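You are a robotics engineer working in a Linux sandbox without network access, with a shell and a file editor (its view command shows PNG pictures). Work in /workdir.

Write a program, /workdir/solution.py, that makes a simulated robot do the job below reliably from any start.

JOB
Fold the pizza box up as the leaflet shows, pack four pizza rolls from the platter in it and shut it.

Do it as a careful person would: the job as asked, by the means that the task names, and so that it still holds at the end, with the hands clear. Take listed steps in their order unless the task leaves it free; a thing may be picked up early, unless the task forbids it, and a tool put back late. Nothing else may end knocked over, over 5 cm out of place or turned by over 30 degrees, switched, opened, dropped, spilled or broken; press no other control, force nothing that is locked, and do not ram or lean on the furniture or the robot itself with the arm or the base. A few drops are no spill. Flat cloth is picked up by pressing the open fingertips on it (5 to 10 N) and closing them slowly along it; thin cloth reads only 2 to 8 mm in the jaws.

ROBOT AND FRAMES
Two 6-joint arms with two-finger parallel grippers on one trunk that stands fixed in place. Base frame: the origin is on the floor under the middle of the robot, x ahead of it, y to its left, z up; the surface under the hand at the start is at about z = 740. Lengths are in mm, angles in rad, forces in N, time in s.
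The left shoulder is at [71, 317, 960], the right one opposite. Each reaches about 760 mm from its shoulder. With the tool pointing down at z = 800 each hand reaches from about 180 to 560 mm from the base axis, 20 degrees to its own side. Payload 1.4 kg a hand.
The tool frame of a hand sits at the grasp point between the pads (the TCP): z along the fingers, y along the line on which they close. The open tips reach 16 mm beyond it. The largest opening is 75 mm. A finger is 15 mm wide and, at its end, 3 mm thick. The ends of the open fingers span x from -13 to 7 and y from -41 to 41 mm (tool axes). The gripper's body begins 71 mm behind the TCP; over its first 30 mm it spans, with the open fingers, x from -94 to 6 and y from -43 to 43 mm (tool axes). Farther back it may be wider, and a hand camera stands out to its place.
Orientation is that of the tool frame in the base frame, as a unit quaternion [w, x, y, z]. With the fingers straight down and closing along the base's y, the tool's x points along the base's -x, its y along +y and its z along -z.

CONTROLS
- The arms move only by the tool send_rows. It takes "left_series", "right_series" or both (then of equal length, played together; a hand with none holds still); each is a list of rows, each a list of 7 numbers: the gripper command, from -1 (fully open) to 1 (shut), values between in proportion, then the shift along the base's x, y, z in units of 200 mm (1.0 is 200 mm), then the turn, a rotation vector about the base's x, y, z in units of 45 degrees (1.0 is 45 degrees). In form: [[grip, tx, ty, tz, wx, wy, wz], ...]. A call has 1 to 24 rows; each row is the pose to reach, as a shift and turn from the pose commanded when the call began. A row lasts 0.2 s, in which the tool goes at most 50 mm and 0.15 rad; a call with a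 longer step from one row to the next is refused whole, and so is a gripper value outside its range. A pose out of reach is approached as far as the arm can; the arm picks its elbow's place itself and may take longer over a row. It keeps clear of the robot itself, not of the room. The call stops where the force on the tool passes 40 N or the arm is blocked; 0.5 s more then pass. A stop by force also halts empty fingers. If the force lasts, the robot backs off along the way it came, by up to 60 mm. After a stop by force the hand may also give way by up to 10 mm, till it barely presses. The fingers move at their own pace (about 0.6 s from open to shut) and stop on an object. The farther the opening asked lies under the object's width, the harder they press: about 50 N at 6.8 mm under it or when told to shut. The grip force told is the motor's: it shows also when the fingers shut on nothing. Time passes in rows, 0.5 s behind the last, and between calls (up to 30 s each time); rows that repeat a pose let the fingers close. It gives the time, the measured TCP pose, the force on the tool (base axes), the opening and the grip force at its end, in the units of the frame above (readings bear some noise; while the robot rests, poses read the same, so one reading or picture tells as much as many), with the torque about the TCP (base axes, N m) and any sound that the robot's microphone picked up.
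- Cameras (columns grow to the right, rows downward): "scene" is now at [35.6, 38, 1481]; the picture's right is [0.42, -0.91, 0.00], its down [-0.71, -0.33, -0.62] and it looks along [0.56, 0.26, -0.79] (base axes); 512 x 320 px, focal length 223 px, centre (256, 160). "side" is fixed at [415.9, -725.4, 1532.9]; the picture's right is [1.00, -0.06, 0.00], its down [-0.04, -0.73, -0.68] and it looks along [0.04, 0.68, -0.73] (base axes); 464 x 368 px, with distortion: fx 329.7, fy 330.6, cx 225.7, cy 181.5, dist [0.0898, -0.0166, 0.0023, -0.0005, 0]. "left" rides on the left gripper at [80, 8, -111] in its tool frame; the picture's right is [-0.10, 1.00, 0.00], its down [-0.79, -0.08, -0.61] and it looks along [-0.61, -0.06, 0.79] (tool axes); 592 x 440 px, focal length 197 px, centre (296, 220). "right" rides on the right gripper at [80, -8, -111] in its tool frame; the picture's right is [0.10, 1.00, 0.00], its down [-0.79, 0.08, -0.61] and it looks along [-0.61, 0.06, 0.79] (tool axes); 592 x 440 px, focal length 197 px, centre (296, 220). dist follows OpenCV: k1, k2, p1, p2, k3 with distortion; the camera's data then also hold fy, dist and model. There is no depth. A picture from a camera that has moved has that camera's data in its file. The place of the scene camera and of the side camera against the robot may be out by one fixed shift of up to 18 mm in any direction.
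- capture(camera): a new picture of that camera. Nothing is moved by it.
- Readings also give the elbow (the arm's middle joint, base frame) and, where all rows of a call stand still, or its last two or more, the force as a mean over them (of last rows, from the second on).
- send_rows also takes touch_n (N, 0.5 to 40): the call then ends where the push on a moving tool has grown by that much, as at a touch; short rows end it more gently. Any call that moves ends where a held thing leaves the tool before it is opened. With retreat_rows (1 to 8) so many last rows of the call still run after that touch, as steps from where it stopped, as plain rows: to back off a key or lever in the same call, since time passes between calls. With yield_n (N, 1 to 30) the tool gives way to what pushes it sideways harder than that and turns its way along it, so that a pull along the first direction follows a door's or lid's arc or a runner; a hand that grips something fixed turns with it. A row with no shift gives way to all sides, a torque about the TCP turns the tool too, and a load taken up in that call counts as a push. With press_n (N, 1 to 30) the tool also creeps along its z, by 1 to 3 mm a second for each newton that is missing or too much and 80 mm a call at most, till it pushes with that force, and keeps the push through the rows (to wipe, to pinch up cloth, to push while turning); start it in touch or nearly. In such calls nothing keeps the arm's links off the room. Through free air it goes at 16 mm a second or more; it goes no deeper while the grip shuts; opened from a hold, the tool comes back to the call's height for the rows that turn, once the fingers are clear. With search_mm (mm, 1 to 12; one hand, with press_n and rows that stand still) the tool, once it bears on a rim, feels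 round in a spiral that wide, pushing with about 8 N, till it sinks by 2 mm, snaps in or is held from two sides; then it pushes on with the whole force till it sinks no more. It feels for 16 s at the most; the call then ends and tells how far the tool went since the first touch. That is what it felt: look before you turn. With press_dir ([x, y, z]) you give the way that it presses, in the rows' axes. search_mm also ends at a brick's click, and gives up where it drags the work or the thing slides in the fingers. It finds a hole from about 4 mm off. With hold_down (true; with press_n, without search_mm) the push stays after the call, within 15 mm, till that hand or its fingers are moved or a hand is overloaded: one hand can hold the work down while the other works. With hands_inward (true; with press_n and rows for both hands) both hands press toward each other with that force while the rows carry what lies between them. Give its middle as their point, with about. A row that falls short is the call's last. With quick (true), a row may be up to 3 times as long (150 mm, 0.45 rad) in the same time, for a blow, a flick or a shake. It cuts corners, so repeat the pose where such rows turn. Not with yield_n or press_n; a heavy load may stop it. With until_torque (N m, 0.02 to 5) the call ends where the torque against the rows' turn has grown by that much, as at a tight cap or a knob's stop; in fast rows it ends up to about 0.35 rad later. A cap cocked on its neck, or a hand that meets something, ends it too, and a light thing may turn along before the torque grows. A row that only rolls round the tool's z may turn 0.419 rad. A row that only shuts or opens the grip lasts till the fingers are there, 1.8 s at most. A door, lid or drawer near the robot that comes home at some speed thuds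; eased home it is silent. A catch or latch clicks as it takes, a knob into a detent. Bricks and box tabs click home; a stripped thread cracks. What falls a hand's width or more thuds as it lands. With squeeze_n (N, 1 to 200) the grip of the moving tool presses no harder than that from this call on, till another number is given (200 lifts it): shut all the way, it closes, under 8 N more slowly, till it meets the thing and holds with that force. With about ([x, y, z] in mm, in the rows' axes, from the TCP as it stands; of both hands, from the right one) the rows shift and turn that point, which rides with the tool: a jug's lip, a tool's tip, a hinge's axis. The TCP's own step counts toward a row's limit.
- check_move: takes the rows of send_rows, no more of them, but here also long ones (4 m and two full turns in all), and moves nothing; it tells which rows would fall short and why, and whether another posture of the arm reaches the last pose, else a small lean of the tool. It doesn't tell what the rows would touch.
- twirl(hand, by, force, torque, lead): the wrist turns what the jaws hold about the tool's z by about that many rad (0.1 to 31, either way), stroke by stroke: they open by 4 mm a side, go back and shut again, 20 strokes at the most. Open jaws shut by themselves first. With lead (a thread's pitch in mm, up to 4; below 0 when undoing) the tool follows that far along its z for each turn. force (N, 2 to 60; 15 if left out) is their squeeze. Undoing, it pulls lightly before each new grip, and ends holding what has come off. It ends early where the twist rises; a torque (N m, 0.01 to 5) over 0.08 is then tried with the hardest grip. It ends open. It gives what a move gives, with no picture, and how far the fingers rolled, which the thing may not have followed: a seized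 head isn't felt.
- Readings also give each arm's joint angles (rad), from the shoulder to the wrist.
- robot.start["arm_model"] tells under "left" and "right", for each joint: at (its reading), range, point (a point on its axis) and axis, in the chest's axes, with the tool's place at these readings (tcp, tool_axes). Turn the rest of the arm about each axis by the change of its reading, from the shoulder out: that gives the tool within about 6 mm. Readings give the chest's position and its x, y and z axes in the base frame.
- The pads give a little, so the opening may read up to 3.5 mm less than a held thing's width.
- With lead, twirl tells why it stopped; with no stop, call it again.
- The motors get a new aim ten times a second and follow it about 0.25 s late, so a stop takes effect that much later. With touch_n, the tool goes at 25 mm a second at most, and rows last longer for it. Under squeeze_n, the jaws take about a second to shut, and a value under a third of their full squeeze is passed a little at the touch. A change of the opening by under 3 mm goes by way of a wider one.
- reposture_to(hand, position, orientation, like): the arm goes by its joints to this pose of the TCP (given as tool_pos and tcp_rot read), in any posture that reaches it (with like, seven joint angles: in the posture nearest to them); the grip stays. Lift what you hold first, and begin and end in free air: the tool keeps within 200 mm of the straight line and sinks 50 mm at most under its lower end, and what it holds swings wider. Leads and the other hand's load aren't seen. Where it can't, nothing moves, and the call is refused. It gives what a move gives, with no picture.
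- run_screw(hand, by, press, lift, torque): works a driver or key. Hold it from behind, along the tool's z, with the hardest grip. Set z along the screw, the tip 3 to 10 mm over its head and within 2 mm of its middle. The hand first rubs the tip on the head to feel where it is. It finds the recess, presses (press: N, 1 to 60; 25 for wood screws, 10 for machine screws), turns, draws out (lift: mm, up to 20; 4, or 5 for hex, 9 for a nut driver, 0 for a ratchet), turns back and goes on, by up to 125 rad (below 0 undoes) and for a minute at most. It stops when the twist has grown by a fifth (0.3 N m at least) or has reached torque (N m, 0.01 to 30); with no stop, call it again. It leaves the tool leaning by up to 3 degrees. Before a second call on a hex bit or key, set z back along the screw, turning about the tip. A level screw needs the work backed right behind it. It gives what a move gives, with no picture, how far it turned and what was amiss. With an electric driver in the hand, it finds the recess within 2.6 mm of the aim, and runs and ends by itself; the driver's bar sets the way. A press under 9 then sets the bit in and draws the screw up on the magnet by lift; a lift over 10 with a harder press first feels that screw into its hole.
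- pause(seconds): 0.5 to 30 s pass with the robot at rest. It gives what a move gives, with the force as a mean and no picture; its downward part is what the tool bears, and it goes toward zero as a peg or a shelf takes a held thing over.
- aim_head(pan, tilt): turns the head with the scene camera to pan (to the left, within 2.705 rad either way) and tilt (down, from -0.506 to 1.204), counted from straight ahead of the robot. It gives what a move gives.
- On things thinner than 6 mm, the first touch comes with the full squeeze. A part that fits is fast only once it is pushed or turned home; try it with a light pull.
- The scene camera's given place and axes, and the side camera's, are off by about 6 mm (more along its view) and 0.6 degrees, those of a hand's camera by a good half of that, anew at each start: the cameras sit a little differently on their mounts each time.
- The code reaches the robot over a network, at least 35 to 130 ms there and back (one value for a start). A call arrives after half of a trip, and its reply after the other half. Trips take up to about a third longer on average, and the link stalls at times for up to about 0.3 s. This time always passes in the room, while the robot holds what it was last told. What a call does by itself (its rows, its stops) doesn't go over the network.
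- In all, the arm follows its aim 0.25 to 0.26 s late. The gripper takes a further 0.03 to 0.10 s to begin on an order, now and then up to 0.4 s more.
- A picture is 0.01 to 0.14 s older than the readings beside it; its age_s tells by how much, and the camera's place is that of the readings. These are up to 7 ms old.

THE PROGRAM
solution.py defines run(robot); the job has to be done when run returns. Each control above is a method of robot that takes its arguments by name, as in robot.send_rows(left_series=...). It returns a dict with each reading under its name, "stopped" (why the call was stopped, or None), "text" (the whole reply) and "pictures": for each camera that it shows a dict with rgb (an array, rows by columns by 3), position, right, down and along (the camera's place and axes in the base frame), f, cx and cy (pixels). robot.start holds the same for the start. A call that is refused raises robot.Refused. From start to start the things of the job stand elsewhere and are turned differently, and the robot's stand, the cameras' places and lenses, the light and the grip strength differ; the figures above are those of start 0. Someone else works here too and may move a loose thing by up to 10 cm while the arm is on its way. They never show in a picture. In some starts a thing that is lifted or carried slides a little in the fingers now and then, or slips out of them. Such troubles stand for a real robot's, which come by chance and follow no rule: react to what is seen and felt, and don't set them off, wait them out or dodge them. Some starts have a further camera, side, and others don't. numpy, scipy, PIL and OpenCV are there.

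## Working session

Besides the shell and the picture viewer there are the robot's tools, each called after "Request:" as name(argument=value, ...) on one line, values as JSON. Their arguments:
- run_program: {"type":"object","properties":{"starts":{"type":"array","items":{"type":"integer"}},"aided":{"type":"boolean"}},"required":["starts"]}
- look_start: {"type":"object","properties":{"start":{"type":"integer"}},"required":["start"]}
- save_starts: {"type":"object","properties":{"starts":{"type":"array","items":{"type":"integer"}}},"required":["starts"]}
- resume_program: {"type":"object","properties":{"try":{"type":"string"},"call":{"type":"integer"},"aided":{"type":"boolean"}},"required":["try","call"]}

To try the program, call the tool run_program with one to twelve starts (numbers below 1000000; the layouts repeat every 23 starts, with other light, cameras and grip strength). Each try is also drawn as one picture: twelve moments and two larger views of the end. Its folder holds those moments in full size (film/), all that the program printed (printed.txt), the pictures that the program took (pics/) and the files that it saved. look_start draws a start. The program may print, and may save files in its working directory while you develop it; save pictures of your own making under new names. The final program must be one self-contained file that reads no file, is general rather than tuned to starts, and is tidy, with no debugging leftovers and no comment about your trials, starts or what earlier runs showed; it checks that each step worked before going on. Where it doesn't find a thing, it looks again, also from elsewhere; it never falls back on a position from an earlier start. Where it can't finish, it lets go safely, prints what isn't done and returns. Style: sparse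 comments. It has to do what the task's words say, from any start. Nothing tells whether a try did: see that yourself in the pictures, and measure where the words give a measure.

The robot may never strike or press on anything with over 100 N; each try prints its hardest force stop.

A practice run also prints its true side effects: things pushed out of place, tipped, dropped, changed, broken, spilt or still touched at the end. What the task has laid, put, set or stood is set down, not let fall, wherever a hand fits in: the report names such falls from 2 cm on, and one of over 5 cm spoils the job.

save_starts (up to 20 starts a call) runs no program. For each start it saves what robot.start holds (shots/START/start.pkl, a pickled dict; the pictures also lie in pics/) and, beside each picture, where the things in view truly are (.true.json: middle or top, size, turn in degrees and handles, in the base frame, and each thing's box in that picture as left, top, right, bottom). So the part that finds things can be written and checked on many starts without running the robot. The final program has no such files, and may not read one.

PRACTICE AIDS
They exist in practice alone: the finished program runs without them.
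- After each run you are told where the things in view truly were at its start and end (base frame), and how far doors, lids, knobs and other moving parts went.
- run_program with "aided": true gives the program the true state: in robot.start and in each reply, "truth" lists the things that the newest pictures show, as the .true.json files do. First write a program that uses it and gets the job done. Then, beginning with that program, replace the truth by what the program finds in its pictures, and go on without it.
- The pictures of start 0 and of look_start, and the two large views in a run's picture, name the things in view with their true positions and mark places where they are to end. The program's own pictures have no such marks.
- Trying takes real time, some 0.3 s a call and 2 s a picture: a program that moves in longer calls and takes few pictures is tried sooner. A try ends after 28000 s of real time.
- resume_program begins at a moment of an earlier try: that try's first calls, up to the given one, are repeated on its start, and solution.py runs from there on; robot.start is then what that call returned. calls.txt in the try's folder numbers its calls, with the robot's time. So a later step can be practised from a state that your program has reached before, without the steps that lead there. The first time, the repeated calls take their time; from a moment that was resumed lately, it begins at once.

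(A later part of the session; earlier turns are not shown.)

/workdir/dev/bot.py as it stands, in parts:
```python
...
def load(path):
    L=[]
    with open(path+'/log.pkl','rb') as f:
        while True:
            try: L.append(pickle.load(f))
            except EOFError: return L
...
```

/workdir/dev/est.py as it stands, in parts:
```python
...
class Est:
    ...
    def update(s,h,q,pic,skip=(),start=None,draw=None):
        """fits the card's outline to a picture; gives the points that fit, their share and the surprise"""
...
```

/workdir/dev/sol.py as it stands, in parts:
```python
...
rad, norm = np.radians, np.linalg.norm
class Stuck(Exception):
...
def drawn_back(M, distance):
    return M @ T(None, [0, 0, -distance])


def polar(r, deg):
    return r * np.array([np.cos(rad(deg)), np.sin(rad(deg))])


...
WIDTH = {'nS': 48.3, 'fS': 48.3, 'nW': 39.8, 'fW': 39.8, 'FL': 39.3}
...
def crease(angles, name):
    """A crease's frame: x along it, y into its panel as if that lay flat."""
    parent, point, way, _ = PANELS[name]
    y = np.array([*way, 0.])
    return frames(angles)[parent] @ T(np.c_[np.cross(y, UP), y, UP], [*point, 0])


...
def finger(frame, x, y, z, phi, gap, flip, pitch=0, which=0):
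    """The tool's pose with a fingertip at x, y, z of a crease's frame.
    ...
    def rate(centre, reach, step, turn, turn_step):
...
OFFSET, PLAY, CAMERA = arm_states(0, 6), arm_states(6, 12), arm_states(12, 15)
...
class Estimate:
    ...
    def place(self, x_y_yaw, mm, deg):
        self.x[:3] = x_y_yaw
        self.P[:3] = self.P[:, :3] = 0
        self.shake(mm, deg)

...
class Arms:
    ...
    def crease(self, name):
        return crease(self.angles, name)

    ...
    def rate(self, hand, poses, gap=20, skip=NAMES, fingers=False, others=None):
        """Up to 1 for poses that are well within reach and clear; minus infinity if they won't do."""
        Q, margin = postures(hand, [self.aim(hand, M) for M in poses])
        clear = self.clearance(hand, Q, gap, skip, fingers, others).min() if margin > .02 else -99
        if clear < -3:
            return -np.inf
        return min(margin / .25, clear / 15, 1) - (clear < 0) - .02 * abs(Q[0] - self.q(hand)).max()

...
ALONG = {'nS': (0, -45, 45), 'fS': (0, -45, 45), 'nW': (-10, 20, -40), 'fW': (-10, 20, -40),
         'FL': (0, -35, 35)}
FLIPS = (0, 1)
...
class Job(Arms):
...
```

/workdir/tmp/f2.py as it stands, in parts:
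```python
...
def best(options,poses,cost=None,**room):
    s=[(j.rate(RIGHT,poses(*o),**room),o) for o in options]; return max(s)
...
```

```bash
cd /workdir; cat src/b_vision.py; cat dev/x_pinch.py; cat dev/exp.py; cat dev/cfg; cat dev/mk
```

```text
# ---- Seeing

FINGERTIPS = np.array([[5.6, 38.5, 15.6], [5.6, -38.5, 15.6]])


def camera_pose(picture):
    U, _, V = np.linalg.svd(np.c_[picture['right'], picture['down'], picture['along']])
    return T(U @ V, picture['position'])


def project(picture, P):
    return (P[..., :2] / np.maximum(P[..., 2:], 1) * picture['f']
            + [picture['cx'] - .5, picture['cy'] - .5])


def from_above(picture, C, mask, xs, ys, z):
    """A mask of the picture as it lies on the level z; rows go along y, columns along x."""
    grid = np.stack(np.meshgrid(xs, ys, [z]), -1)[:, :, 0]
    pixels = np.float32(project(picture, apply(inv(C), grid)))
    return cv2.remap(np.uint8(mask), pixels, None, cv2.INTER_NEAREST)


def table_and_card(rgb):
    """Masks of the blue table and of whitish things, whatever the colour cast."""
    R, G, B = cv2.GaussianBlur(np.float32(rgb), (0, 0), 1.2).transpose(2, 0, 1)
    level = np.percentile(R, 97)
    white = (R >= .85 * min(level, 249)) & (R <= max(np.percentile(R, 60), 249))
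    blue, green = (B - R) / (B + R + 10), (G - (R + B) / 2) / (G + 10)
    if white.any():
        blue, green = blue - np.median(blue[white]), green - np.median(green[white])
    return ((blue > .1) & (B > .3 * level),
            (blue < .085) & (blue > -.11) & (abs(green) < .05) & (R > .45 * level))


def orange(rgb):
    R, G, B = cv2.GaussianBlur(np.float32(rgb), (0, 0), .8).transpose(2, 0, 1)
    mask = np.uint8(((R - B) / (R + B + 20) > .22) & (R > 1.12 * G))
    return cv2.morphologyEx(mask, cv2.MORPH_CLOSE, np.ones((3, 3)))


def table_edge(picture, C):
    xs = np.arange(170, 520, 2.)
    blue = from_above(picture, C, table_and_card(picture['rgb'])[0], xs,
                      np.arange(-600, 400, 5.), TABLE - 28)
    blue = cv2.morphologyEx(blue, cv2.MORPH_OPEN, np.ones((3, 11)))
    rows = blue[blue.any(1)]
    if len(rows) < 30:
        raise Stuck("the table's edge is not to be seen")
    return np.percentile(xs[rows.argmax(1)], 40)


def leaflet_foot(picture, C, edge, box):
    """Points along the near edge of what stands white behind the blank."""
    xs, ys = np.arange(edge + 250, 1000, 4.), np.arange(-700, 500, 4.)
    X, Y, _ = apply(inv(box), np.stack(np.meshgrid(xs, ys, [TABLE]), -1)[:, :, 0]).transpose(2, 0, 1)
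    white = from_above(picture, C, table_and_card(picture['rgb'])[1], xs, ys, TABLE)
    white[(X > -385) & (X < 215) & (abs(Y) < 155)] = 0
    white = cv2.morphologyEx(white, cv2.MORPH_OPEN, np.ones((13, 13)))
    bands = white.reshape(-1, 10, len(xs)).any(1)
    return [(xs[band.argmax()], y) for band, y in zip(bands, ys[5::10]) if band.any()]


def find_rolls(picture, C, edge):
    """The middles of the round orange things on the table, the clearest first."""
    xs, ys = np.arange(edge - 40, 800, 2.), np.arange(-500, 620, 2.)
    mask = np.float32(from_above(picture, C, orange(picture['rgb']), xs, ys, TABLE + 14))
    y, x = np.mgrid[-17:18, -17:18] * 2.
    disc, ring = np.hypot(x, y) <= 25, abs(np.hypot(x, y) - 32) <= 2
    match = cv2.filter2D(mask, -1, disc / disc.sum() - .5 * ring / ring.sum())
    match, found = cv2.GaussianBlur(match, (0, 0), 2), []
    while match.max() > .45 and len(found) < 8:
        row, column = np.unravel_index(match.argmax(), match.shape)
        found.append(np.array([xs[column], ys[row]]))
        cv2.circle(match, (int(column), int(row)), 20, 0, -1)
    return found


def card_and_ring(angles):
    """Points on the card, and points on the table around it."""
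    F, on, footprint = frames(angles), [], np.zeros((340, 640), np.uint8)
    grid = np.stack(np.meshgrid(np.arange(-396, 240, 16), np.arange(-168, 169, 16), [0]), -1)
    grid = grid.reshape(-1, 3)
    for name, (normals, offsets) in zip(NAMES, HULLS):
        on.append(apply(F[name], grid[(grid[:, :2] @ normals.T - offsets).max(1) < -3]))
        outline = apply(F[name], [(*corner, 0) for corner in PANELS[name][3]])
        cv2.fillPoly(footprint, [np.int32(outline[:, :2] + [400, 170])], 1)
    away = cv2.distanceTransform(1 - footprint, cv2.DIST_L2, 3)[grid[:, 1] + 170, grid[:, 0] + 400]
    return np.vstack(on), grid[(away > 4) & (away < 36)]


def locate(picture, hidden, C, angles, around, reach, turn):
    """The likeliest places of the box by colour: rows of a score up to 1, x, y and yaw."""
    on, ring = card_and_ring(angles)
    P, layer = np.vstack([on, ring]), np.repeat([0, 1], [len(on), len(ring)])
    table, card = (mask & (hidden == 0) for mask in table_and_card(picture['rgb']))
    value = np.float32([card - 3. * table, 1.5 * table - .7 * card]) / (len(on) + 1.5 * len(ring))
    value, Ci, size = np.pad(value, ((0, 0), (1, 1), (1, 1))), inv(C), hidden.shape[::-1]

    def rate(centre, reach, step, turn, turn_step):
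        d = np.arange(-reach, reach + .1, step)
        xy = np.stack(np.meshgrid(d, d), -1).reshape(-1, 2) + centre[:2]
        origins, out = np.float32(apply(Ci, np.c_[xy, np.full(len(xy), TABLE)])), []
        for yaw in centre[2] + rad(np.arange(-turn, turn + .1, turn_step)):
            turned = np.float32(P @ (Ci[:3, :3] @ rotv([0, 0, yaw])).T)
            u = np.clip(project(picture, origins[:, None] + turned) + 1.5, 0, np.add(size, 1))
            u = u.astype(int)
            out.append(np.c_[value[layer, u[..., 1], u[..., 0]].sum(1), xy, np.full(len(xy), yaw)])
        return np.vstack(out)

    rated, best = rate(np.array(around), reach, 14, turn, 5), []
    for _ in range(4):
        top = rated[rated[:, 0].argmax(), 1:]
        fine = rate(top, 12, 4, 4.5, 1.5)
        best.append(fine[fine[:, 0].argmax()])
        rated = rated[norm((rated[:, 1:] - top) * [1, 1, 150], axis=1) > 40]
    return sorted(best, key=lambda row: -row[0])


def fingertip_pixel(picture, mount, tip):
    """The end of the dark finger near this point of the tool frame, or None."""
    end, shaft = project(picture, apply(inv(mount), [tip, tip + [-5, 0, -20]]))
    along = (end - shaft) / norm(end - shaft)
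    across = np.array([-along[1], along[0]])
    a, b = np.arange(-22, 16, .25), np.arange(-16, 16, .25)
    X = end + a[:, None, None] * along + b[None, :, None] * across
    grey = map_coordinates(np.float32(picture['rgb'].max(2)), [X[..., 1], X[..., 0]], order=1)
    dark, light = np.percentile(grey, 3), np.median(grey[-30:])
    count, labels = cv2.connectedComponents(np.uint8(grey < (dark + light) / 2))
    if count < 2 or light - dark < 50:
        return None
    blob = labels == np.bincount(labels[0], minlength=count)[1:].argmax() + 1
    i, width = np.where(blob.any(1))[0].max(), blob.sum(1)
    if not 25 <= i <= len(a) - 8 or width[i - 10] > 30 or width[i - 24] > 48 or width[i - 8] < 8:
        return None
    return end + a[i] * along + b[np.where(blob[i - 5:i + 1])[1]].mean() * across


def hand_eye(pictures, mount):
    """The camera's place on the hand, from where it shows the open fingertips, or None."""
    seen = [[u for u in (fingertip_pixel(p, mount, tip) for p in pictures) if u is not None]
            for tip in FINGERTIPS]
    if not all(seen):
        return None
    seen, shift = np.array([np.median(u, 0) for u in seen]), np.zeros(3)

    def error(shift):
        return (project(pictures[0], apply(inv(T(None, shift) @ mount), FINGERTIPS)) - seen).ravel()

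    for _ in range(4):
        slope = np.array([error(shift + .1 * e) - error(shift) for e in np.eye(3)]).T * 10
        shift -= np.linalg.lstsq(slope, error(shift), rcond=None)[0]
    return T(None, shift) @ mount if abs(error(shift)).max() < 1.5 else None


def own_hand(picture, mount, gap):
    """A mask of what the gripper hides from its own camera."""
    mask, y = np.zeros(picture['rgb'].shape[:2], np.uint8), gap / 2
    for side, part in product((1, -1), (
            [(6, -9, -114), (6, 21, -114), (6, 22, -90), (6, -9, -90)],
            [(6, -9, -96), (6, 31, -95), (6, 43, -78), (6, 37, -58), (6, -9, -58)],
            [(6, y - 1, 18), (6, y + 4, 18), (-8, y - 1, 17), (6, y + 22, -48),
             (6, y + 22, -75), (6, y - 2, -64), (-52, y - 1, -56)])):
        corners = project(picture, apply(inv(mount), np.multiply(part, [1, side, 1])))
        cv2.fillConvexPoly(mask, cv2.convexHull(np.int32(corners)), 1)
    return cv2.dilate(mask, np.ones((7, 7)))


def ray_hits(panel_poses, eye, P):
    """For rays from the eye through P: how far behind P they meet each panel."""
    out, length = np.full((len(P), len(NAMES)), np.inf), norm(P - eye, axis=1)
    for i, (A, (normals, offsets)) in enumerate(zip(panel_poses, HULLS)):
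        start, way = (eye - A[:3, 3]) @ A[:3, :3], (P - eye) @ A[:3, :3]
        t = -start[2] / (way[:, 2] + 1e-9)
        hit = (t > 0) & ((start[:2] + t[:, None] * way[:, :2]) @ normals.T < offsets).all(1)
        out[hit, i] = ((t - 1) * length)[hit]
    out[np.arange(len(P)), EDGE_PANEL] = np.inf
    return out.min(1)


def edges_seen(panel_poses, eye, edge, back):
    """The edges' near and far rims, tangents and outward ways; which show, which against the table."""
    A = panel_poses[EDGE_PANEL]
    P = np.einsum('nij,nj->ni', A[:, :3, :3], EDGE_POINT) + A[:, :3, 3]
    N, Z = np.einsum('nij,nj->ni', A[:, :3, :3], EDGE_NORMAL), A[:, :3, 2]
    view = (eye - P) / norm(eye - P, axis=1)[:, None]
    facing = (Z * view).sum(1)
    half = 1.5 * Z * np.sign(facing)[:, None]
    near = P + half
    far = np.where(((N * view).sum(1) > 0)[:, None], P - half, near)
    tangent = np.cross(Z, N)
    outward = np.cross(tangent, view)
    outward *= (np.sign((outward * N).sum(1)) / (norm(outward, axis=1) + 1e-9))[:, None]
    behind = ray_hits(panel_poses, eye, far + 1.5 * outward)
    ground = eye[0] + view[:, 0] * (TABLE - eye[2]) / np.maximum(view[:, 2], 1e-3)
    free = np.isinf(behind) & (ground > edge) & (ground < back)
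    free |= (behind < 5) & (abs(facing) > .2)
    return near, far, tangent, outward, ray_hits(panel_poses, eye, near) > -3, free


class View:
    """A picture of a hand's camera, made ready for finding the card's edges."""

    def __init__(self, hand, q, picture, hidden):
        self.hand, self.q, self.picture, self.hidden = hand, q, picture, hidden
        rgb = np.float32(picture['rgb'])
        R, _, B = cv2.GaussianBlur(rgb, (0, 0), 1).transpose(2, 0, 1)
        cast = np.median((B / (R + 1))[-40:-5, 270:320])
        blue = np.maximum(B / cast - 1.06 * R, 0)
        self.grey = np.maximum(cv2.GaussianBlur(rgb[..., 0], (0, 0), .7) - 1.3 * blue, 0)
        dark = np.uint8((blue < .12 * R + 1) & (rgb.max(2) < .42 * np.percentile(self.grey, 85)))
        dark = cv2.morphologyEx(dark, cv2.MORPH_OPEN, np.ones((6, 6)))
        rolls = cv2.morphologyEx(orange(rgb), cv2.MORPH_OPEN, np.ones((13, 13)))
        self.covered = hidden | cv2.dilate(dark | rolls, np.ones((7, 7)))

    def search(self, pixels, normals, reach, free):
        """Along each normal: the best edge's offset and strength, and whether the place shows."""
        t = np.arange(-np.ceil(reach.max()) - 1, np.ceil(reach.max()) + 1.1, .5)
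        X = pixels[:, None] + t[None, :, None] * normals[:, None]
        grey = map_coordinates(self.grey, [X[..., 1], X[..., 0]], order=1, cval=np.nan)
        shows = map_coordinates(self.covered, [X[..., 1], X[..., 0]], order=0, cval=1)[:, 1:-1] == 0
        step = np.nan_to_num(2 * (grey[:, :-2] - grey[:, 2:]) / (grey[:, :-2] + grey[:, 2:] + 20))
        step, t = np.where(free[:, None], step, abs(step)) * shows, t[1:-1]
        weight = np.exp(-.5 * (t / reach[:, None])**2) * (abs(t) <= reach[:, None])
        k = np.clip((np.sqrt(np.maximum(step, 0)) * weight).argmax(1), 1, len(t) - 2)
        a, b, c = (step[np.arange(len(k)), k + j] for j in (-1, 0, 1))
        shows = shows[:, len(t) // 2]
        found = (b > np.where(free, .06, .035)) & (b >= .9 * np.maximum(a, c)) & (a > 0) & (c > 0)
        fine = np.clip(.25 * (a - c) / np.minimum(a - 2 * b + c, -1e-6), -.5, .5)
        return t[k] + fine, b * (found & shows), shows


def arm_states(first, end):
    return {hand: np.arange(first, end) + 18 + 24 * i for i, hand in enumerate(HANDS)}


STATES, ANGLES = 66, np.arange(4, 18)
OFFSET, PLAY, CAMERA = arm_states(0, 6), arm_states(6, 12), arm_states(12, 15)
SHIFT, TILT, SAG = arm_states(15, 18), arm_states(18, 20), arm_states(20, 24)
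PLAY_SPREAD = rad([.2, .15, .2, .45, .45, .35])
TILT_CENTRE = [400, 0, 760]


class Estimate:
    """A Kalman filter of the box's x, y, yaw and level, of its creases and of the arms' errors."""

    def __init__(self):
        self.x, spread = np.zeros(STATES), np.full(STATES, 1e-3)
        self.x[2:4], spread[:4] = [np.pi / 2, TABLE], [18, 18, .04, 1.5]
        for hand in HANDS:
            spread[OFFSET[hand]], spread[PLAY[hand]] = rad([.8, .8, .8, 3, 2, 3.5]), PLAY_SPREAD
            spread[CAMERA[hand]], spread[SHIFT[hand]], spread[TILT[hand]] = rad(.4), 15, rad(.5)
            spread[SAG[hand]] = rad([.04, .05, .25, .3])
            self.x[SAG[hand]], self.x[TILT[hand]] = rad([.04, .06, .85, .85]), rad([0, -.6])
        spread[SHIFT[RIGHT][:2]] = 1
        self.P = np.diag(spread**2)
        self.eye, self.last_q, self.locked, self.edge, self.leaflet = {}, {}, False, 0, []
        self.fitting = self.showing = np.zeros(len(NAMES))
        self.count = self.share = 0

    def box(self, x=None):
        x = self.x if x is None else x
        return T(rotv([0, 0, x[2]]), x[[0, 1, 3]])

    def angle(self, name):
        return np.degrees(self.x[ANGLES[HINGES.index(name)]])

    def guess(self, name, deg, spread):
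        i = ANGLES[HINGES.index(name)]
        self.P[i] = self.P[:, i] = 0
        self.x[i], self.P[i, i] = rad(deg), rad(spread)**2

    def lock(self):
        self.locked = True
        for name, deg in LOCKED.items():
            self.guess(name, deg, .2)

    def shake(self, mm, deg):
        self.P[[0, 1, 2], [0, 1, 2]] += [mm**2, mm**2, rad(deg)**2]

    def place(self, x_y_yaw, mm, deg):
        self.x[:3] = x_y_yaw
        self.P[:3] = self.P[:, :3] = 0
        self.shake(mm, deg)

    def joint_error(self, hand, q, x=None):
        x = self.x if x is None else x
        return x[OFFSET[hand]] + x[PLAY[hand]] + np.r_[0, x[SAG[hand]] * gravity_load(hand, q), 0]

    def footing(self, hand, x):
        return T(None, x[SHIFT[hand]]) @ about(TILT_CENTRE, [*x[TILT[hand]], 0])

    def tool(self, hand, q):
        """Where the tool truly is at these readings."""
        return self.footing(hand, self.x) @ fk(hand, q + self.joint_error(hand, q))

    def reading(self, hand, M):
        """The pose that is read when the tool truly is at M."""
        q = ik(hand, inv(self.footing(hand, self.x)) @ M)[0]
        return fk(hand, q - self.joint_error(hand, q))

    def camera(self, hand, q, x=None):
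        """The camera's true pose; also the tool's, and the joints' axes."""
        x = self.x if x is None else x
        A, points, axes = joint_axes(hand, q + self.joint_error(hand, q, x))
        M = self.footing(hand, x)
        A = M @ A
        C = about(A[:3, 3], A[:3, :3] @ x[CAMERA[hand]]) @ A @ self.eye[hand]
< truncated lines 308-311 >
... joints' play as far as they have turned, and lets the creases drift."""
        i, turned = PLAY[hand], abs(q - self.last_q.get(hand, q))
        kept = np.ones(STATES)
        kept[i] = np.exp(-turned / .15 - turned.max())
        self.x *= kept
        self.P *= np.outer(kept, kept)
        self.P[i, i] += PLAY_SPREAD**2 * (1 - kept[i]**2)
        self.P[ANGLES, ANGLES] += rad(.5)**2 * (self.x[ANGLES] > .1) * list(map(self.loose, HINGES))
        self.last_q[hand] = q

    def loose(self, name):
        return not (self.locked and name in LOCKED)

    def expected_edges(self, view, x):
        """For each edge point in view: its panel, pixel, normal, width, freedom, weight, Jacobian."""
        hand, picture, B, F = view.hand, view.picture, self.box(x), frames(x[ANGLES])
        C, A, points, axes = self.camera(hand, view.q, x)
        Ci, poses = inv(C), np.array([B @ F[name] for name in NAMES])
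        back = min(self.leaflet, default=[np.inf])[0]
        near, far, tangent, outward, seen, free = edges_seen(poses, C[:3, 3], self.edge, back)
        Pc = apply(Ci, near)
        u = project(picture, Pc)
        seen &= EDGE_WHEN_LOCKED if self.locked else EDGE_CUT
        seen &= (Pc[:, 2] > 25) & ((u > 2) & (u < np.subtract(view.grey.shape[::-1], 3))).all(1)
        t = project(picture, apply(Ci, near + .5 * tangent)) - u
        length = norm(t, axis=1) + 1e-9
        n = np.c_[t[:, 1], -t[:, 0]] / length[:, None]
        n *= np.sign(((project(picture, apply(Ci, near + .5 * outward)) - u) * n).sum(1))[:, None]
        width = np.maximum(((project(picture, apply(Ci, far)) - u) * n).sum(1), 0)
        depth = np.maximum(Pc[:, 2:], 1)
        slope = np.c_[n, -(n * Pc[:, :2]).sum(1) / depth[:, 0]] * picture['f'] / depth @ C[:3, :3].T
        moment = np.cross(near, slope)

        def turning(points, axes):
            return moment @ axes.T - slope @ np.cross(axes, points).T

        creases = [(apply(pose, [*PANELS[name][1], 0]),
                    pose[:3, :3] @ np.cross([*PANELS[name][2], 0], UP))
                   for pose, name in zip(poses[1:], HINGES)]
        J = np.zeros((len(u), STATES))
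        J[:, [0, 1, 3]], J[:, 2:3] = slope, turning(B[None, :3, 3], UP[None])
        J[:, ANGLES] = turning(*map(np.array, zip(*creases))) * MOVED_BY[EDGE_PANEL]
        J[:, OFFSET[hand]] = J[:, PLAY[hand]] = -turning(points, axes)
        J[:, CAMERA[hand]] = -turning(A[:3, 3], A[:3, :3].T)
        J[:, SHIFT[hand]], J[:, TILT[hand]] = -slope, -turning(TILT_CENTRE, np.eye(3)[:2])
        J[:, SAG[hand]] = J[:, OFFSET[hand][1:5]] * gravity_load(hand, view.q)
        return [a[seen] for a in (EDGE_PANEL, u, n, width, free, np.minimum(2 * length, 1), J)]

    def updated(self, view, skip=(), start=None):
        """A copy that is fitted to the view's edges, and the merit of that fit."""
        new = copy.deepcopy(self)
        new.count = new.share = 0
        x, P, information = (self.x if start is None else start).copy(), self.P, np.linalg.inv(self.P)
        used = np.array([not any(hangs_on(name, root) for root in skip) for name in NAMES])
        for softness in (1000, 400, 150, 60, 25, 10, 4, 2, 1, 1):
            panel, u, n, width, free, weight, J = self.expected_edges(view, x)
            if len(u) < 10:
                return new, 0
            reach = np.clip(3 * np.sqrt(abs(((J @ P) * J).sum(1))) + 1.5 + width / 2, 2, 45)
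            if start is not None:
                reach = np.minimum(reach, 6 + width / 2)
            offset, strength, shows = view.search(u + n * width[:, None] / 2, n, reach, free)
            found, dx = (strength > 0) & used[panel], np.zeros(STATES)
            for _ in range(4):
                miss = offset + width / 2 - J @ dx
                miss = np.where(abs(miss - width) < abs(miss), miss - width, miss)
                w = found * weight / (1 + (miss / np.maximum(reach / 4, .6))**2)
                w /= 2 * softness * (1 + .3 * width)
                hessian = information + J.T @ (J * w[:, None])
                dx += np.linalg.solve(hessian, J.T @ (w * miss) - information @ (x + dx - self.x))
            x, P = x + dx, np.linalg.inv(hessian)
        new.x, new.P = x, (P + P.T) / 2
        fits, shows = found & (abs(miss) < 1.2), shows & used[panel]
        new.fitting, new.showing = (np.bincount(panel, w, len(NAMES)) for w in (fits, shows))
        new.count = fits.sum()
        new.share = new.count / max(new.count + (shows & ~fits) @ np.where(free, 1, .4), 1)
        surprise = (x - self.x) @ information @ (x - self.x)
        return new, new.count * (1.5 - .5 / max(new.share, .1)) - .3 * surprise

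    def score(self, view, **degrees):
        """How well the view shows the outline with these creases at these angles."""
        x = self.x.copy()
        for name, deg in degrees.items():
            x[ANGLES[HINGES.index(name)]] = rad(deg)
        _, u, n, width, free, weight, _ = self.expected_edges(view, x)
        if not len(u):
            return 0
        offset, strength, shows = view.search(u + n * width[:, None] / 2, n, 2.5 + width / 2, free)
        near = np.exp(-np.maximum(abs(offset) - width / 2, 0)**2 / 8)
        return weight @ (np.minimum(strength / .12, 1) * near - .5 * shows)


def now(n): return [t['now'] for k,t in s.robot.th.items() if SH.get(k)==n][0]
def plan(name):
    inside = min(68 - WIDTH[name], 22)
    _,poses,cost=s.pinch_plan(name)
    return [(x, flip) for x, flip in product(ALONG[name], FLIPS) if s.on_table(apply(s.crease(name), [x, -inside, 0]))],poses,cost
def test(name,option,label,phi=86,N=21,lat=3,sq=200,first=6,dec=3.2,top=98,one=False):
    start, inside = s.est.angle(name), min(68 - WIDTH[name], 22)
    span = WIDTH[name] * np.cos(rad(start)) + inside
    wide, side = min(span + 6, 75), -(-1)**option[1]
    force = s.crease(name)[:3, :3] @ [0, -lat, -N]
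    pose=lambda phi,gap:s.pinch_pose(name, *option, inside, phi, gap)
    s.exact(RIGHT, raised(pose(phi, wide), 10), wide, 1); b0=np.array(s.robot.th['pizza box']['centre'])
    s.move(RIGHT, [(raised(pose(phi, wide), 4), wide)]+[(pose(phi, wide), wide, k * force, side * wide / 2) for k in (0, .15, .4, .7, 1)])
    shut=[(pose(phi, span), span - first, force, side * span / 2)] * (3 if sq<200 else 2)
    roll=[(pose(min(a,top), span - (min(a,top) - 87)**2 / 200), span - first-dec*(k+1), force, side * span / 2) for k,a in enumerate(np.linspace(phi, 118, 6)[1:])]
    st=lambda:f"g{s.jaws(RIGHT)-span:.0f}/{s.last['right_finger_force']:.0f} a{now(name):.0f}"
    s.move(RIGHT,shut,squeeze_n=sq); log=[st()]
    ok=s.move(RIGHT,roll,step=49,turn=.149); log.append(st()+' STOP'*(not ok))
    s.to(RIGHT, s.at(RIGHT), wide); s.to(RIGHT, raised(pose(90, wide), 45), squeeze_n=200)
    s.est.shake(3, 1); s.expect(**{name: (start - 3, start + 10*(top>100), start + 27)}); s.look(RIGHT)
    print('T',name,label,*log,f'=>{now(name):.0f}',f"moved {norm(s.robot.th['pizza box']['centre']-b0):.0f}")
s.find(); count=0
V=dict(old=dict(sq=13,first=25,dec=0),sched={},sq8=dict(sq=8,first=25,dec=0),lat7=dict(lat=7),phi84=dict(phi=83.5),phi88=dict(phi=88),N15=dict(N=15))
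for name in ('nW','fW','FL','nS','fS'):
    try: option=s.approach(RIGHT,73,*plan(name),gap=70)
    except Stuck: continue
    count+=1
    if count<=2:
        for label,kw in V.items():
            if now(name)<2.5: test(name,option,label,**kw)
    test(name,option,'FULL',top=118)
import sys, pickle, glob, copy, json, time, traceback, numpy as np, cv2
import sol
from sol import *
np.set_printoptions(precision=1,suppress=True,linewidth=220,legacy='1.25')
SH={'right side':'nS','left side':'fS','right front ear':'nFE','left front ear':'fFE','right back ear':'nBE','left back ear':'fBE','front wall':'FW','wall top':'WT','inner wall':'IW','back wall':'BW','lid':'LID','right lid wing':'nW','left lid wing':'fW','lid flap':'FL'}
LOW={'play','move','to','stay','f','<lambda>','attempt','work','run','<listcomp>','capture','view','wrap','fit'}
def callers():
    f=sys._getframe(2); out=[]
    while f:
        if f.f_code.co_filename.endswith('sol.py') and f.f_code.co_name not in LOW: out.append(f.f_code.co_name+(f':{f.f_lineno}' if not out else ''))
        f=f.f_back
    return '<'.join(out[:3])
class Log:
    def __init__(s,robot):
        s.r=robot; s.start=robot.start; s.Refused=robot.Refused; s.f=open('log.pkl','wb'); s.n=0; s.job=None; s.tr=open('trace.txt','w',buffering=1)
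        s.th={}; s.fresh={}; s.note(robot.start); s.t0=time.process_time(); s.put('start',{},robot.start)
    def note(s,r):
        if r.get('truth'): s.fresh={t['name'].replace('pizza box ',''):t for t in r['truth']}; s.th.update(s.fresh)
    def put(s,name,kw,r):
        pickle.dump((name,kw,{k:v for k,v in r.items() if k!='pictures' or name in('capture','start')}),s.f); s.f.flush()
    def truth(s,all=False):
        D=s.th if all else s.fresh; t=s.th.get('pizza box')
        if not t: return ''
        return f"box{np.int_(t['centre'])},{t['yaw']%360-180:.0f},{t['tilt']} "+' '.join(f"{SH[n]}={t['now']:.0f}" for n,t in sorted(D.items()) if n in SH and abs(t['now'])>1.5)
    def __getattr__(s,name):
        def f(**kw):
            cpu=time.process_time()-s.t0
            try: r=getattr(s.r,name)(**kw)
            except s.Refused as e:
                print('   REFUSED',name,callers(),e); s.n+=1; raise
            s.put(name,kw,r); s.n+=1; s.note(r); j=s.job
            if name=='send_rows':
                h='left' if 'left_series' in kw else 'right'; old=j.last; j.last=r; M=j.at(h); j.last=old
                extra=[l[:170] for l in r['text'].split('\n') if not l.startswith(('t:','left_','right_','chest','head','left joints','right joints','stops so'))]
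                F=(np.array(r[h+'_force'])@j.box[:3,:3]).round()
                line=f"{s.n} t{r['t']} {callers()} {h[0]}{len(kw[h+'_series'])} {apply(M,[0,0,16])} g{r[h+'_finger_gap']}/{r[h+'_finger_force']:.0f} F{F} {s.truth()}"
                print(line,*extra,f'cpu{cpu:.0f}' if cpu>2 else '',file=s.tr)
                if extra: print('   >',s.n,r['t'],callers(),h[0],extra)
            else: print(s.n,name,kw,callers(),f'cpu{cpu:.0f}' if cpu>2 else '',file=s.tr)
            s.t0=time.process_time()
            return r
        return f
def overlay(est,view,name):
    im=cv2.resize(np.ascontiguousarray(view.picture['rgb'][...,::-1]),None,fx=2,fy=2,interpolation=cv2.INTER_CUBIC)
    _,u,n,width,free,w,J=est.expected_edges(view,est.x)
    if len(u):
        off,st,shows=view.search(u+n*width[:,None]/2,n,2+width/2,free)
        for p,a,b in zip(u,st,shows): cv2.circle(im,(int(2*p[0]+1),int(2*p[1]+1)),1,(0,255,0) if a>0 else (0,0,255) if b else (255,0,255),-1)
    cv2.imwrite(name,im[::-1,::-1])
def traced(name):
    def wrap(s,*a,**k):
        out=getattr(Job,name)(s,*a,**k)
        print(f" {s.robot.n} t{s.last['t']:.0f} {name}",*[x for x in a if isinstance(x,(str,int,float))],'' if out is None else out,'|',s.robot.truth())
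        return out
    return wrap
class Dev(Job):
    k=0; loud=0
    def fit(s,view):
        s.k+=1; A=s.est.tool(view.hand,view.q); x0=s.est.x[:3].copy(); un=dict(s.unsure); t0=time.process_time(); tried=[]
        if CFG.get('dump',1): pickle.dump((s.est,un,view.hand,view.q,view.picture,view.hidden,s.robot.fresh),open(f'v{s.k:02d}.pkl','wb'))
        upd=Estimate.updated
        def spy(e,*a,**k):
            r=upd(e,*a,**k); tried.append(r); return r
        Estimate.updated=spy
        try: ok=Job.fit(s,view)
        finally: Estimate.updated=upd
        e=s.est if ok else max(tried,key=lambda t:t[1])[0]; overlay(e,view,f'o{s.k:02d}.png')
        err={SH[n]:(e.angle(SH[n]),t['now']) for n,t in s.robot.fresh.items() if n in SH}
        bad=' '.join(f'{n}:{a:.0f}/{b:.0f}' for n,(a,b) in err.items() if abs(a-b)>4 or n in un)
        line=f"  look {s.k} {view.hand[0]} {callers()} {[round(t[1]) for t in tried]} n{e.count:.0f} s{e.share:.2f} hand{(e.tool(view.hand,view.q)-A)[:3,3]} box{(e.x[:3]-x0)*[1,1,57.3]} {bad} {'' if ok else 'LOST'}"
        print(line,file=s.robot.tr)
        if CFG.get('loud') or not ok or len(tried)>4 or max([abs(a-b) for a,b in err.values()]+[0])>9: print(line)
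        return ok
    def mark(s,name):
        d={k:v for k,v in s.__dict__.items() if k!='robot'}; d['last']={k:v for k,v in s.last.items() if k!='pictures'}
        pickle.dump((d,s.robot.n,s.robot.th),open(f'ck_{name}.pkl','wb')); print('MARK',name,s.robot.n,f"t{s.last['t']:.0f}",s.robot.truth(True))
    def steps(s):
        S=Job.steps(s); names=[f.__name__ for _,f in S]
        return S[names.index(CFG.get('from','find')):names.index(CFG.get('to','shut'))+1]
    def attempt(s,name,step):
        s.mark(step.__name__); ok=Job.attempt(s,name,step)
        if ok and step.__name__==CFG.get('to','shut'): s.mark('end')
        return ok
    def release(s):
        if sys.exc_info()[0]: print('   at',s.robot.n,'<'.join(f'{f.name}:{f.lineno}' for f in traceback.extract_tb(sys.exc_info()[2])[::-1] if f.filename.endswith('sol.py')))
        s.troubles=getattr(s,'troubles',0)+bool(sys.exc_info()[0])
        if s.troubles>CFG.get('troubles',99): raise SystemExit
        Job.release(s)
for n in 'shift drag pinch crimp squeeze ear roll_front seat press_tabs carry swing_lid lid_state'.split():
    if hasattr(Job,n): setattr(Dev,n,traced(n))
CFG={}
def run(robot):
    CFG.update(json.load(open('/workdir/dev/cfg.json'))); log=Log(robot); real=sys.stdout; sys.stdout=open('out.txt','w',buffering=1)
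    if 'ck' in CFG:
        d,log.n,th=min((pickle.load(open(p,'rb')) for c in CFG['ck'].split(',') for p in glob.glob(f"/workdir/runs/{c}*/ck_{CFG.get('name',CFG['from'])}.pkl")),
            key=lambda c:abs(c[0]['last']['t']-robot.start['t'])+sum(norm(np.subtract(c[0]['last'][h+'_tool_pos'],robot.start[h+'_tool_pos'])) for h in HANDS))
        print('resumed',d['last']['t'],robot.start['t'])
        j=Dev.__new__(Dev); log.start=d['last']; Job.__init__(j,log); j.__dict__.update(d); j.robot=log; log.th={**th,**log.th}; j.troubles=0
    else: j=Dev(log)
    log.job=j
    try:
        if 'code' in CFG: exec(open('/workdir/dev/'+CFG['code']).read(),{**globals(),'s':j})
        else: j.work()
    except SystemExit: print('EXIT')
    except Exception: traceback.print_exc(file=sys.stdout)
    print('END',log.n,j.last['t'],log.truth(True))
#!/usr/bin/env python3
import sys,json
d={}
for a in sys.argv[1:]:
    k,v=a.split('='); d[k]=int(v) if v.isdigit() and k!='ck' else v
json.dump(d,open('/workdir/dev/cfg.json','w'))
import os; os.system('/workdir/dev/mk')
if 'ck' in d:
    import glob
    for r in glob.glob(f"/workdir/runs/{d['ck']}*"): print(r,[l[:130] for l in open(r+'/out.txt') if l.startswith('MARK '+d.get('name',d['from'])+' ')])
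#!/bin/bash
cd /workdir; cat src/[a-d]_*.py > dev/sol.py
if [ "$1" = final ]; then cp dev/sol.py solution.py; else printf "import sys; sys.path.insert(0,'/workdir/dev'); sys.dont_write_bytecode=True\nfrom exp import run\n" > solution.py; fi
python3 -c "import sys; sys.path.insert(0,'dev'); import sol"
```

```bash
cd /workdir; ls runs | tail -22; grep -h " pinch:" runs/070*/trace.txt | awk '{$1="";$2="";print}' | cut -c1-150 | grep -v exact | head -70; cat tmp/reach2.py
```

```text
062_start58
063_start58
064_start58
065_start58
066_start3
066_start8
067_start58
068_start58
069_start24
070_start24
070_start26
070_start30
070_start33
070_start38
070_start40
071_start38
072_start26
073_start24
073_start26
073_start33
073_start38
073_start40
  pinch:1286<fold<sides r6 [ 3.7 -107.8 -5.4] g74.7/0 F[ 2. -2. 18.] box[354 -84 741],1,0
  pinch:1287<fold<sides r3 [ 3.6 -107.4 -5.7] g63.3/10 F[ 4. -6. 17.] box[356 -84 741],1,0
  pinch:1288<fold<sides r5 [ 2.5 -90.2 5.7] g43.2/0 F[ 2. -2. 13.] box[356 -84 741],1,0 fS=8
  pinch:1289<fold<sides r2 [ 3.1 -89.7 5.8] g43.5/0 F[ 4. -3. 14.] box[356 -84 741],1,0 fS=8
  pinch:1290<fold<sides r3 [ 3.1 -104.1 19.3] g74.4/0 F[ 0. -1. 2.] box[354 -84 741],1,0 fS=8
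  pinch:1291<fold<sides r4 [ 1.1 -109.6 47.2] g74.4/0 F[-5. 8. 1.] box[353 -84 742],1,0 fS=8
  pinch:1286<fold<sides r6 [ -4. 114.5 -2.7] g72.9/0 F[ 2. -2. 15.] box[ 417 -187 741],0,0 fS=73
  pinch:1287<fold<sides r3 [ -4.9 112.7 -2.8] g64.2/11 F[ 3. 2. 17.] box[ 415 -187 741],0,0 fS=73
  pinch:1288<fold<sides r5 [-6.8 95. 7.8] g44.4/0 F[ 1. 2. 17.] box[ 414 -187 741],0,0 fS=73 nS=4
  pinch:1289<fold<sides r2 [-6.5 94. 7.6] g42.3/0 F[ 1. 1. 16.] box[ 414 -187 741],0,0 fS=73 nS=4
  pinch:1290<fold<sides r2 [ -5. 108.7 20.6] g73.8/0 F[-1. 0. 3.] box[ 414 -187 741],0,0 fS=73 nS=4
  pinch:1291<fold<sides r4 [ -0. 108.9 48.5] g74.1/0 F[ 1. -5. -1.] box[ 415 -188 742],0,0 fS=73 nS=4
  pinch:1286<fold<sides r6 [ -1.1 117.1 -2.7] g73.8/0 F[ 1. -2. 18.] box[ 415 -188 742],0,0 fS=73 nS=4
  pinch:1287<fold<sides r3 [ -1.4 117.8 -2.8] g57.9/9 F[-2. 0. 20.] box[ 411 -187 741],1,0 fS=73 nS=4
  pinch:1288<fold<sides r5 [ -5.2 107. 9.8] g46.2/5 F[ 3. 1. 14.] box[ 416 -188 741],1,0 fS=72 nS=36
  pinch:1289<fold<sides r2 [ -5.3 107.3 9.4] g44.1/15 F[ 1. 4. 18.] box[ 417 -188 741],1,0 fS=72 nS=35
  pinch:1290<fold<sides r2 [ -4.1 121. 21. ] g73.8/0 F[-1. 4. 7.] box[ 417 -188 741],1,0 fS=72 nS=15
  pinch:1291<fold<sides r4 [ 1.1 110.7 44.8] g74.1/0 F[ 0. -5. -2.] box[ 420 -189 741],0,0 fS=72 nS=15
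  pinch:1286<fold<sides r6 [ 1.2 110.2 -1.6] g74.8/0 F[-1. 1. 21.] box[ 484 -270 741],-43,0
  pinch:1287<fold<sides r3 [ 1.1 109.4 -1.4] g66.6/12 F[-0. 2. 21.] box[ 482 -268 741],-43,0
  pinch:1288<fold<sides r5 [ 1.1 90.5 9.9] g43.1/0 F[ 5. -3. 18.] box[ 482 -268 741],-43,0
  pinch:1289<fold<sides r2 [ 1. 91.1 10. ] g44.0/0 F[ 2. 1. 18.] box[ 482 -268 741],-43,0
  pinch:1290<fold<sides r2 [ 1.3 104. 22.4] g73.6/0 F[ 6. -4. 3.] box[ 482 -268 741],-43,0
  pinch:1291<fold<sides r4 [ -0. 108. 45.9] g73.9/0 F[ 6. -3. -2.] box[ 483 -270 741],-43,0
  pinch:1286<fold<sides r6 [ 2.1 111.4 -1.5] g73.5/0 F[ 1. -3. 21.] box[ 483 -270 741],-43,0
  pinch:1287<fold<sides r3 [ 0.9 110.4 -1.6] g64.7/8 F[ 3. -1. 21.] box[ 481 -268 741],-43,0
  pinch:1288<fold<sides r5 [ 0.6 92.5 10. ] g43.5/0 F[ 5. -3. 19.] box[ 481 -268 741],-43,0 nS=7
  pinch:1289<fold<sides r2 [ 0.6 92.5 9.5] g42.0/0 F[-1. 2. 19.] box[ 481 -267 741],-43,0 nS=7
  pinch:1290<fold<sides r2 [ 0.6 106.1 22.3] g73.6/0 F[1. 2. 5.] box[ 481 -267 741],-43,0 nS=7
  pinch:1291<fold<sides r4 [ -0.4 109.2 44.3] g74.1/0 F[ 5. -3. -2.] box[ 481 -269 741],-43,0 nS=7
  pinch:1286<fold<sides r6 [ 4.4 -108.1 -2.9] g72.4/0 F[-1. -0. 20.] box[ 407 -198 742],-2,0 nS=41
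  pinch:1287<fold<sides r3 [ 4.4 -109. -3.4] g60.5/10 F[-2. 1. 19.] box[ 409 -198 741],-2,0 nS=41
  pinch:1288<fold<sides r5 [ 2.4 -93.6 8.4] g44.0/0 F[ 2. -4. 13.] box[ 409 -198 741],-2,0 fS=12 nS=41
  pinch:1289<fold<sides r2 [ 2.9 -93.5 8.4] g42.7/0 F[ 0. -2. 12.] box[ 409 -198 741],-2,0 fS=12 nS=41
  pinch:1290<fold<sides r3 [ 2.4 -106.7 21.9] g73.6/0 F[ 1. -2. 4.] box[ 407 -197 741],-2,0 fS=12 nS=41
  pinch:1291<fold<sides r4 [ 2.5 -107.8 46.8] g73.6/0 F[-4. 9. 0.] box[ 406 -197 741],-1,0 fS=12 nS=41
  pinch:1286<fold<sides r6 [ 3. -107.9 -1.9] g73.4/0 F[ 2. -2. 21.] box[ 406 -197 741],-1,0 fS=12 nS=41
  pinch:1287<fold<sides r3 [ 4.5 -110.4 -3.2] g56.4/10 F[-2. 0. 14.] box[ 407 -197 741],-1,0 fS=13 nS=41
  pinch:1288<fold<sides r5 [ 4.3 -97.5 9.8] g44.4/11 F[ 0. -3. 12.] box[ 397 -198 741],-1,0 fS=38 nS=41
  pinch:1289<fold<sides r2 [ 4.3 -97.4 9.6] g44.1/10 F[ 0. -3. 12.] box[ 396 -198 741],-1,0 fS=38 nS=41
  pinch:1290<fold<sides r3 [ 2.2 -109.5 22.1] g72.9/0 F[ 2. -2. 2.] box[ 393 -198 741],0,0 fS=17 nS=41
  pinch:1291<fold<sides r4 [ 0.6 -107.5 47.7] g73.1/0 F[-1. 6. -0.] box[ 393 -198 741],0,0 fS=17 nS=41
  pinch:1286<fold<sides r6 [-48.8 113.5 -1.3] g74.5/0 F[ 1. -3. 19.] box[ 534 -105 741],-7,0
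  pinch:1287<fold<sides r3 [-49.4 115.2 -1.7] g61.6/6 F[ 2. 1. 22.] box[ 532 -105 741],-7,0
  pinch:1288<fold<sides r5 [-48.2 96.8 10. ] g42.0/0 F[-2. 6. 18.] box[ 532 -105 741],-7,0 nS=5
  pinch:1289<fold<sides r2 [-48.3 96.6 10.1] g42.0/0 F[-1. 3. 19.] box[ 532 -105 741],-7,0 nS=5
  pinch:1290<fold<sides r2 [-46.5 108.4 23.6] g73.8/0 F[ 1. -2. 2.] box[ 533 -105 741],-7,0 nS=5
  pinch:1291<fold<sides r4 [-43.8 108.7 46.5] g74.2/0 F[ 1. -4. -1.] box[ 534 -106 741],-7,0 nS=5
  pinch:1286<fold<sides r6 [-49.6 112.9 -1.9] g73.8/0 F[ 1. -3. 19.] box[ 534 -106 741],-7,0 nS=5
  pinch:1287<fold<sides r3 [-48.6 111.9 -1.2] g64.0/12 F[-0. 2. 23.] box[ 532 -105 741],-7,0 nS=5
  pinch:1288<fold<sides r5 [-49. 104. 11.6] g45.1/5 F[ 3. -2. 18.] box[ 538 -107 741],-7,0 nS=36
  pinch:1289<fold<sides r2 [-49.3 103.9 11.4] g45.1/0 F[ 3. -3. 19.] box[ 537 -107 741],-7,0 nS=19
  pinch:1290<fold<sides r2 [-45.2 106.5 24.1] g73.8/0 F[ 0. -1. 2.] box[ 538 -107 741],-7,0 nS=19
  pinch:1291<fold<sides r5 [-45.2 107.1 44.9] g73.8/0 F[ 2. -5. -2.] box[ 538 -107 741],-7,0 nS=19
  pinch:1286<fold<sides r6 [ 4. -107.8 -0.5] g72.8/0 F[ 1. -0. 19.] box[ 404 -186 741],0,0 nS=46
  pinch:1287<fold<sides r3 [ 4.7 -109.7 -1.3] g61.2/10 F[ 2. -6. 18.] box[ 406 -185 741],0,0 nS=46
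  pinch:1288<fold<sides r5 [ 4.2 -95.2 10.6] g45.5/0 F[ 1. -5. 14.] box[ 407 -185 741],0,0 nS=46
  pinch:1289<fold<sides r2 [ 2.6 -94.2 9.8] g42.0/0 F[-0. -2. 13.] box[ 407 -185 741],0,0 nS=46
  pinch:1290<fold<sides r3 [ 3.6 -106.7 23. ] g74.2/0 F[-0. 1. 2.] box[ 403 -185 741],0,0 nS=46
  pinch:1291<fold<sides r4 [ 1.2 -108.1 52.3] g74.2/0 F[-2. 7. -0.] box[ 403 -185 742],0,0 nS=46
  pinch:1286<fold<sides r6 [ 1.9 -110.4 -0.8] g73.8/0 F[-1. 6. 20.] box[ 403 -185 742],0,0 nS=46
  pinch:1287<fold<sides r3 [ 3.5 -112.6 -1.4] g58.8/6 F[ 1. -4. 19.] box[ 405 -185 741],0,0 nS=46
  pinch:1288<fold<sides r5 [ 2.8 -97.2 9.7] g43.8/0 F[ 2. -6. 11.] box[ 403 -185 741],0,0 fS=11 nS=46
  pinch:1289<fold<sides r2 [ 3.9 -97.1 9.5] g42.0/0 F[ 1. -3. 12.] box[ 403 -185 741],0,0 fS=11 nS=46
  pinch:1290<fold<sides r3 [ 3.9 -110.2 23. ] g73.8/0 F[-0. -4. 0.] box[ 399 -185 741],1,0 fS=11 nS=46
  pinch:1291<fold<sides r4 [ 1.3 -108.6 49.4] g73.8/0 F[-3. 9. 2.] box[ 399 -185 741],1,0 fS=11 nS=46
  pinch:1286<fold<sides r6 [ 2.6 -108.4 -1. ] g73.8/0 F[ 2. -2. 19.] box[ 399 -185 741],1,0 fS=11 nS=46
  pinch:1287<fold<sides r3 [ 3.2 -107.3 -1.7] g62.6/15 F[ 0. -4. 20.] box[ 400 -185 741],1,0 fS=11 nS=46
  pinch:1288<fold<sides r5 [ 2.7 -94.9 11.2] g51.8/1 F[ 2. -4. 12.] box[ 393 -186 741],1,0 fS=44 nS=46
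  pinch:1289<fold<sides r2 [ 3.1 -105. 18.6] g43.4/0 F[-1. 0. 0.] box[ 386 -187 741],2,0 fS=22 nS=46 stopped in row 2 (right hand): the arm was blocke
import sys; sys.path.insert(0,'dev')
from sol import *
import pickle
np.set_printoptions(precision=2,suppress=True,linewidth=200)
d,_,_=pickle.load(open('runs/070_start38/ck_ears.pkl','rb'))
class R: start=d['last']
j=Job(R); j.__dict__.update(d)
j.est.x[OFFSET[RIGHT]]=0; j.est.leaflet=[]; j.rolls=[]
def pose(name,x,flip,angle,phi,depth,pitch):
    tip = polar(WIDTH[name], angle) - polar(depth, phi) + polar(1.5, phi - 90)
    return finger(j.crease(name), x, *tip, phi, 3, flip, pitch, 1)
for name in ('nS','nW','fS','fW'):
  for bx,by in product((350,380,410,440,480),(-190,)):
    j.est.place((bx,by,np.pi/2),1,1); out=[]
    for pitch in (-45,-30,-15,0,15,30,45):
        best=0
        for x,flip,phi in product(ALONG[name],FLIPS,(55,65,75,84)):
            for turn in range(150,89,-6):
                if turn<=best: break
                P=[pose(name,x,flip,a,max(a,phi),15,pitch) for a in (15,90,turn)]
                if j.rate(RIGHT,[drawn_back(P[0],38)]+P)>.15: best=turn; break
        out.append(best)
    print(name,bx,by,out)
```

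```bash
cd /workdir; cat > tmp/reach3.py <<'E'
import sys; sys.path.insert(0,'dev')
from sol import *
import pickle
from multiprocessing import Pool
d,_,_=pickle.load(open('runs/070_start38/ck_ears.pkl','rb'))
class R: start=d['last']
j=Job(R); j.__dict__.update(d)
j.est.x[OFFSET[RIGHT]]=0; j.est.leaflet=[]; j.rolls=[]
def pose(name,x,flip,angle,phi,depth,pitch):
    tip = polar(WIDTH[name], angle) - polar(depth, phi) + polar(1.5, phi - 90)
    return finger(j.crease(name), x, *tip, phi, 3, flip, pitch, 1)
def f(a):
    name,bx,by,yaw=a
    j.est.place((bx,by,np.pi/2+rad(yaw)),1,1); best=(0,)
    for pitch,x,flip,phi in product((0,-20,20,-40,40),ALONG[name],FLIPS,(65,80)):
        for turn in range(154,117,-4):
            if turn<=best[0]: break
            P=[pose(name,x,flip,a,max(a,phi),15,pitch) for a in (15,90,turn)]
            if j.rate(RIGHT,[drawn_back(P[0],38)]+P)>.15: best=(turn,pitch); break
    return best
X=(360,385,410,435,460)
with Pool(4) as p:
  for name in ('nS','nW'):
    for by,yaw in product((-230,-190,-140),(-20,0,20)):
        print(name,by,yaw,p.map(f,[(name,bx,by,yaw) for bx in X]),flush=True)
E
nproc; time OMP_NUM_THREADS=1 python3 tmp/reach3.py
```

```text
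2
nS -230 -20 [(126, 20), (150, -40), (146, -40), (142, -40), (138, -40)]
nS -230 0 [(0,), (138, -20), (134, -20), (130, -20), (126, -20)]
nS -230 20 [(130, -20), (134, -20), (134, 20), (130, 20), (126, 20)]
nS -190 -20 [(122, 20), (150, -40), (150, -40), (146, -40), (142, -40)]
nS -190 0 [(0,), (138, -20), (138, -40), (134, -40), (130, -40)]
nS -190 20 [(130, -20), (134, -20), (130, -20), (126, -20), (122, 0)]
nS -140 -20 [(0,), (154, -40), (154, -40), (150, -40), (146, -40)]
nS -140 0 [(0,), (138, -20), (138, -40), (134, -40), (130, -40)]
nS -140 20 [(130, -20), (130, -20), (126, 0), (122, 0), (118, 0)]
nW -230 -20 [(0,), (0,), (0,), (138, 20), (134, 20)]
nW -230 0 [(138, 20), (142, 20), (138, 20), (134, 20), (130, 20)]
nW -230 20 [(150, 40), (146, 40), (142, 40), (138, 40), (130, 40)]
nW -190 -20 [(0,), (0,), (0,), (134, 20), (134, 0)]
nW -190 0 [(134, 0), (142, 20), (138, 20), (134, 20), (130, 40)]
nW -190 20 [(146, 40), (142, 40), (138, 40), (134, 40), (130, 40)]
nW -140 -20 [(0,), (0,), (0,), (134, 20), (138, -40)]
nW -140 0 [(130, -20), (138, 20), (134, 20), (130, 20), (126, 20)]
nW -140 20 [(142, 40), (138, 40), (134, 40), (130, 40), (126, 40)]
real	1m36.596s
user	2m52.360s
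sys	0m0.168s
```

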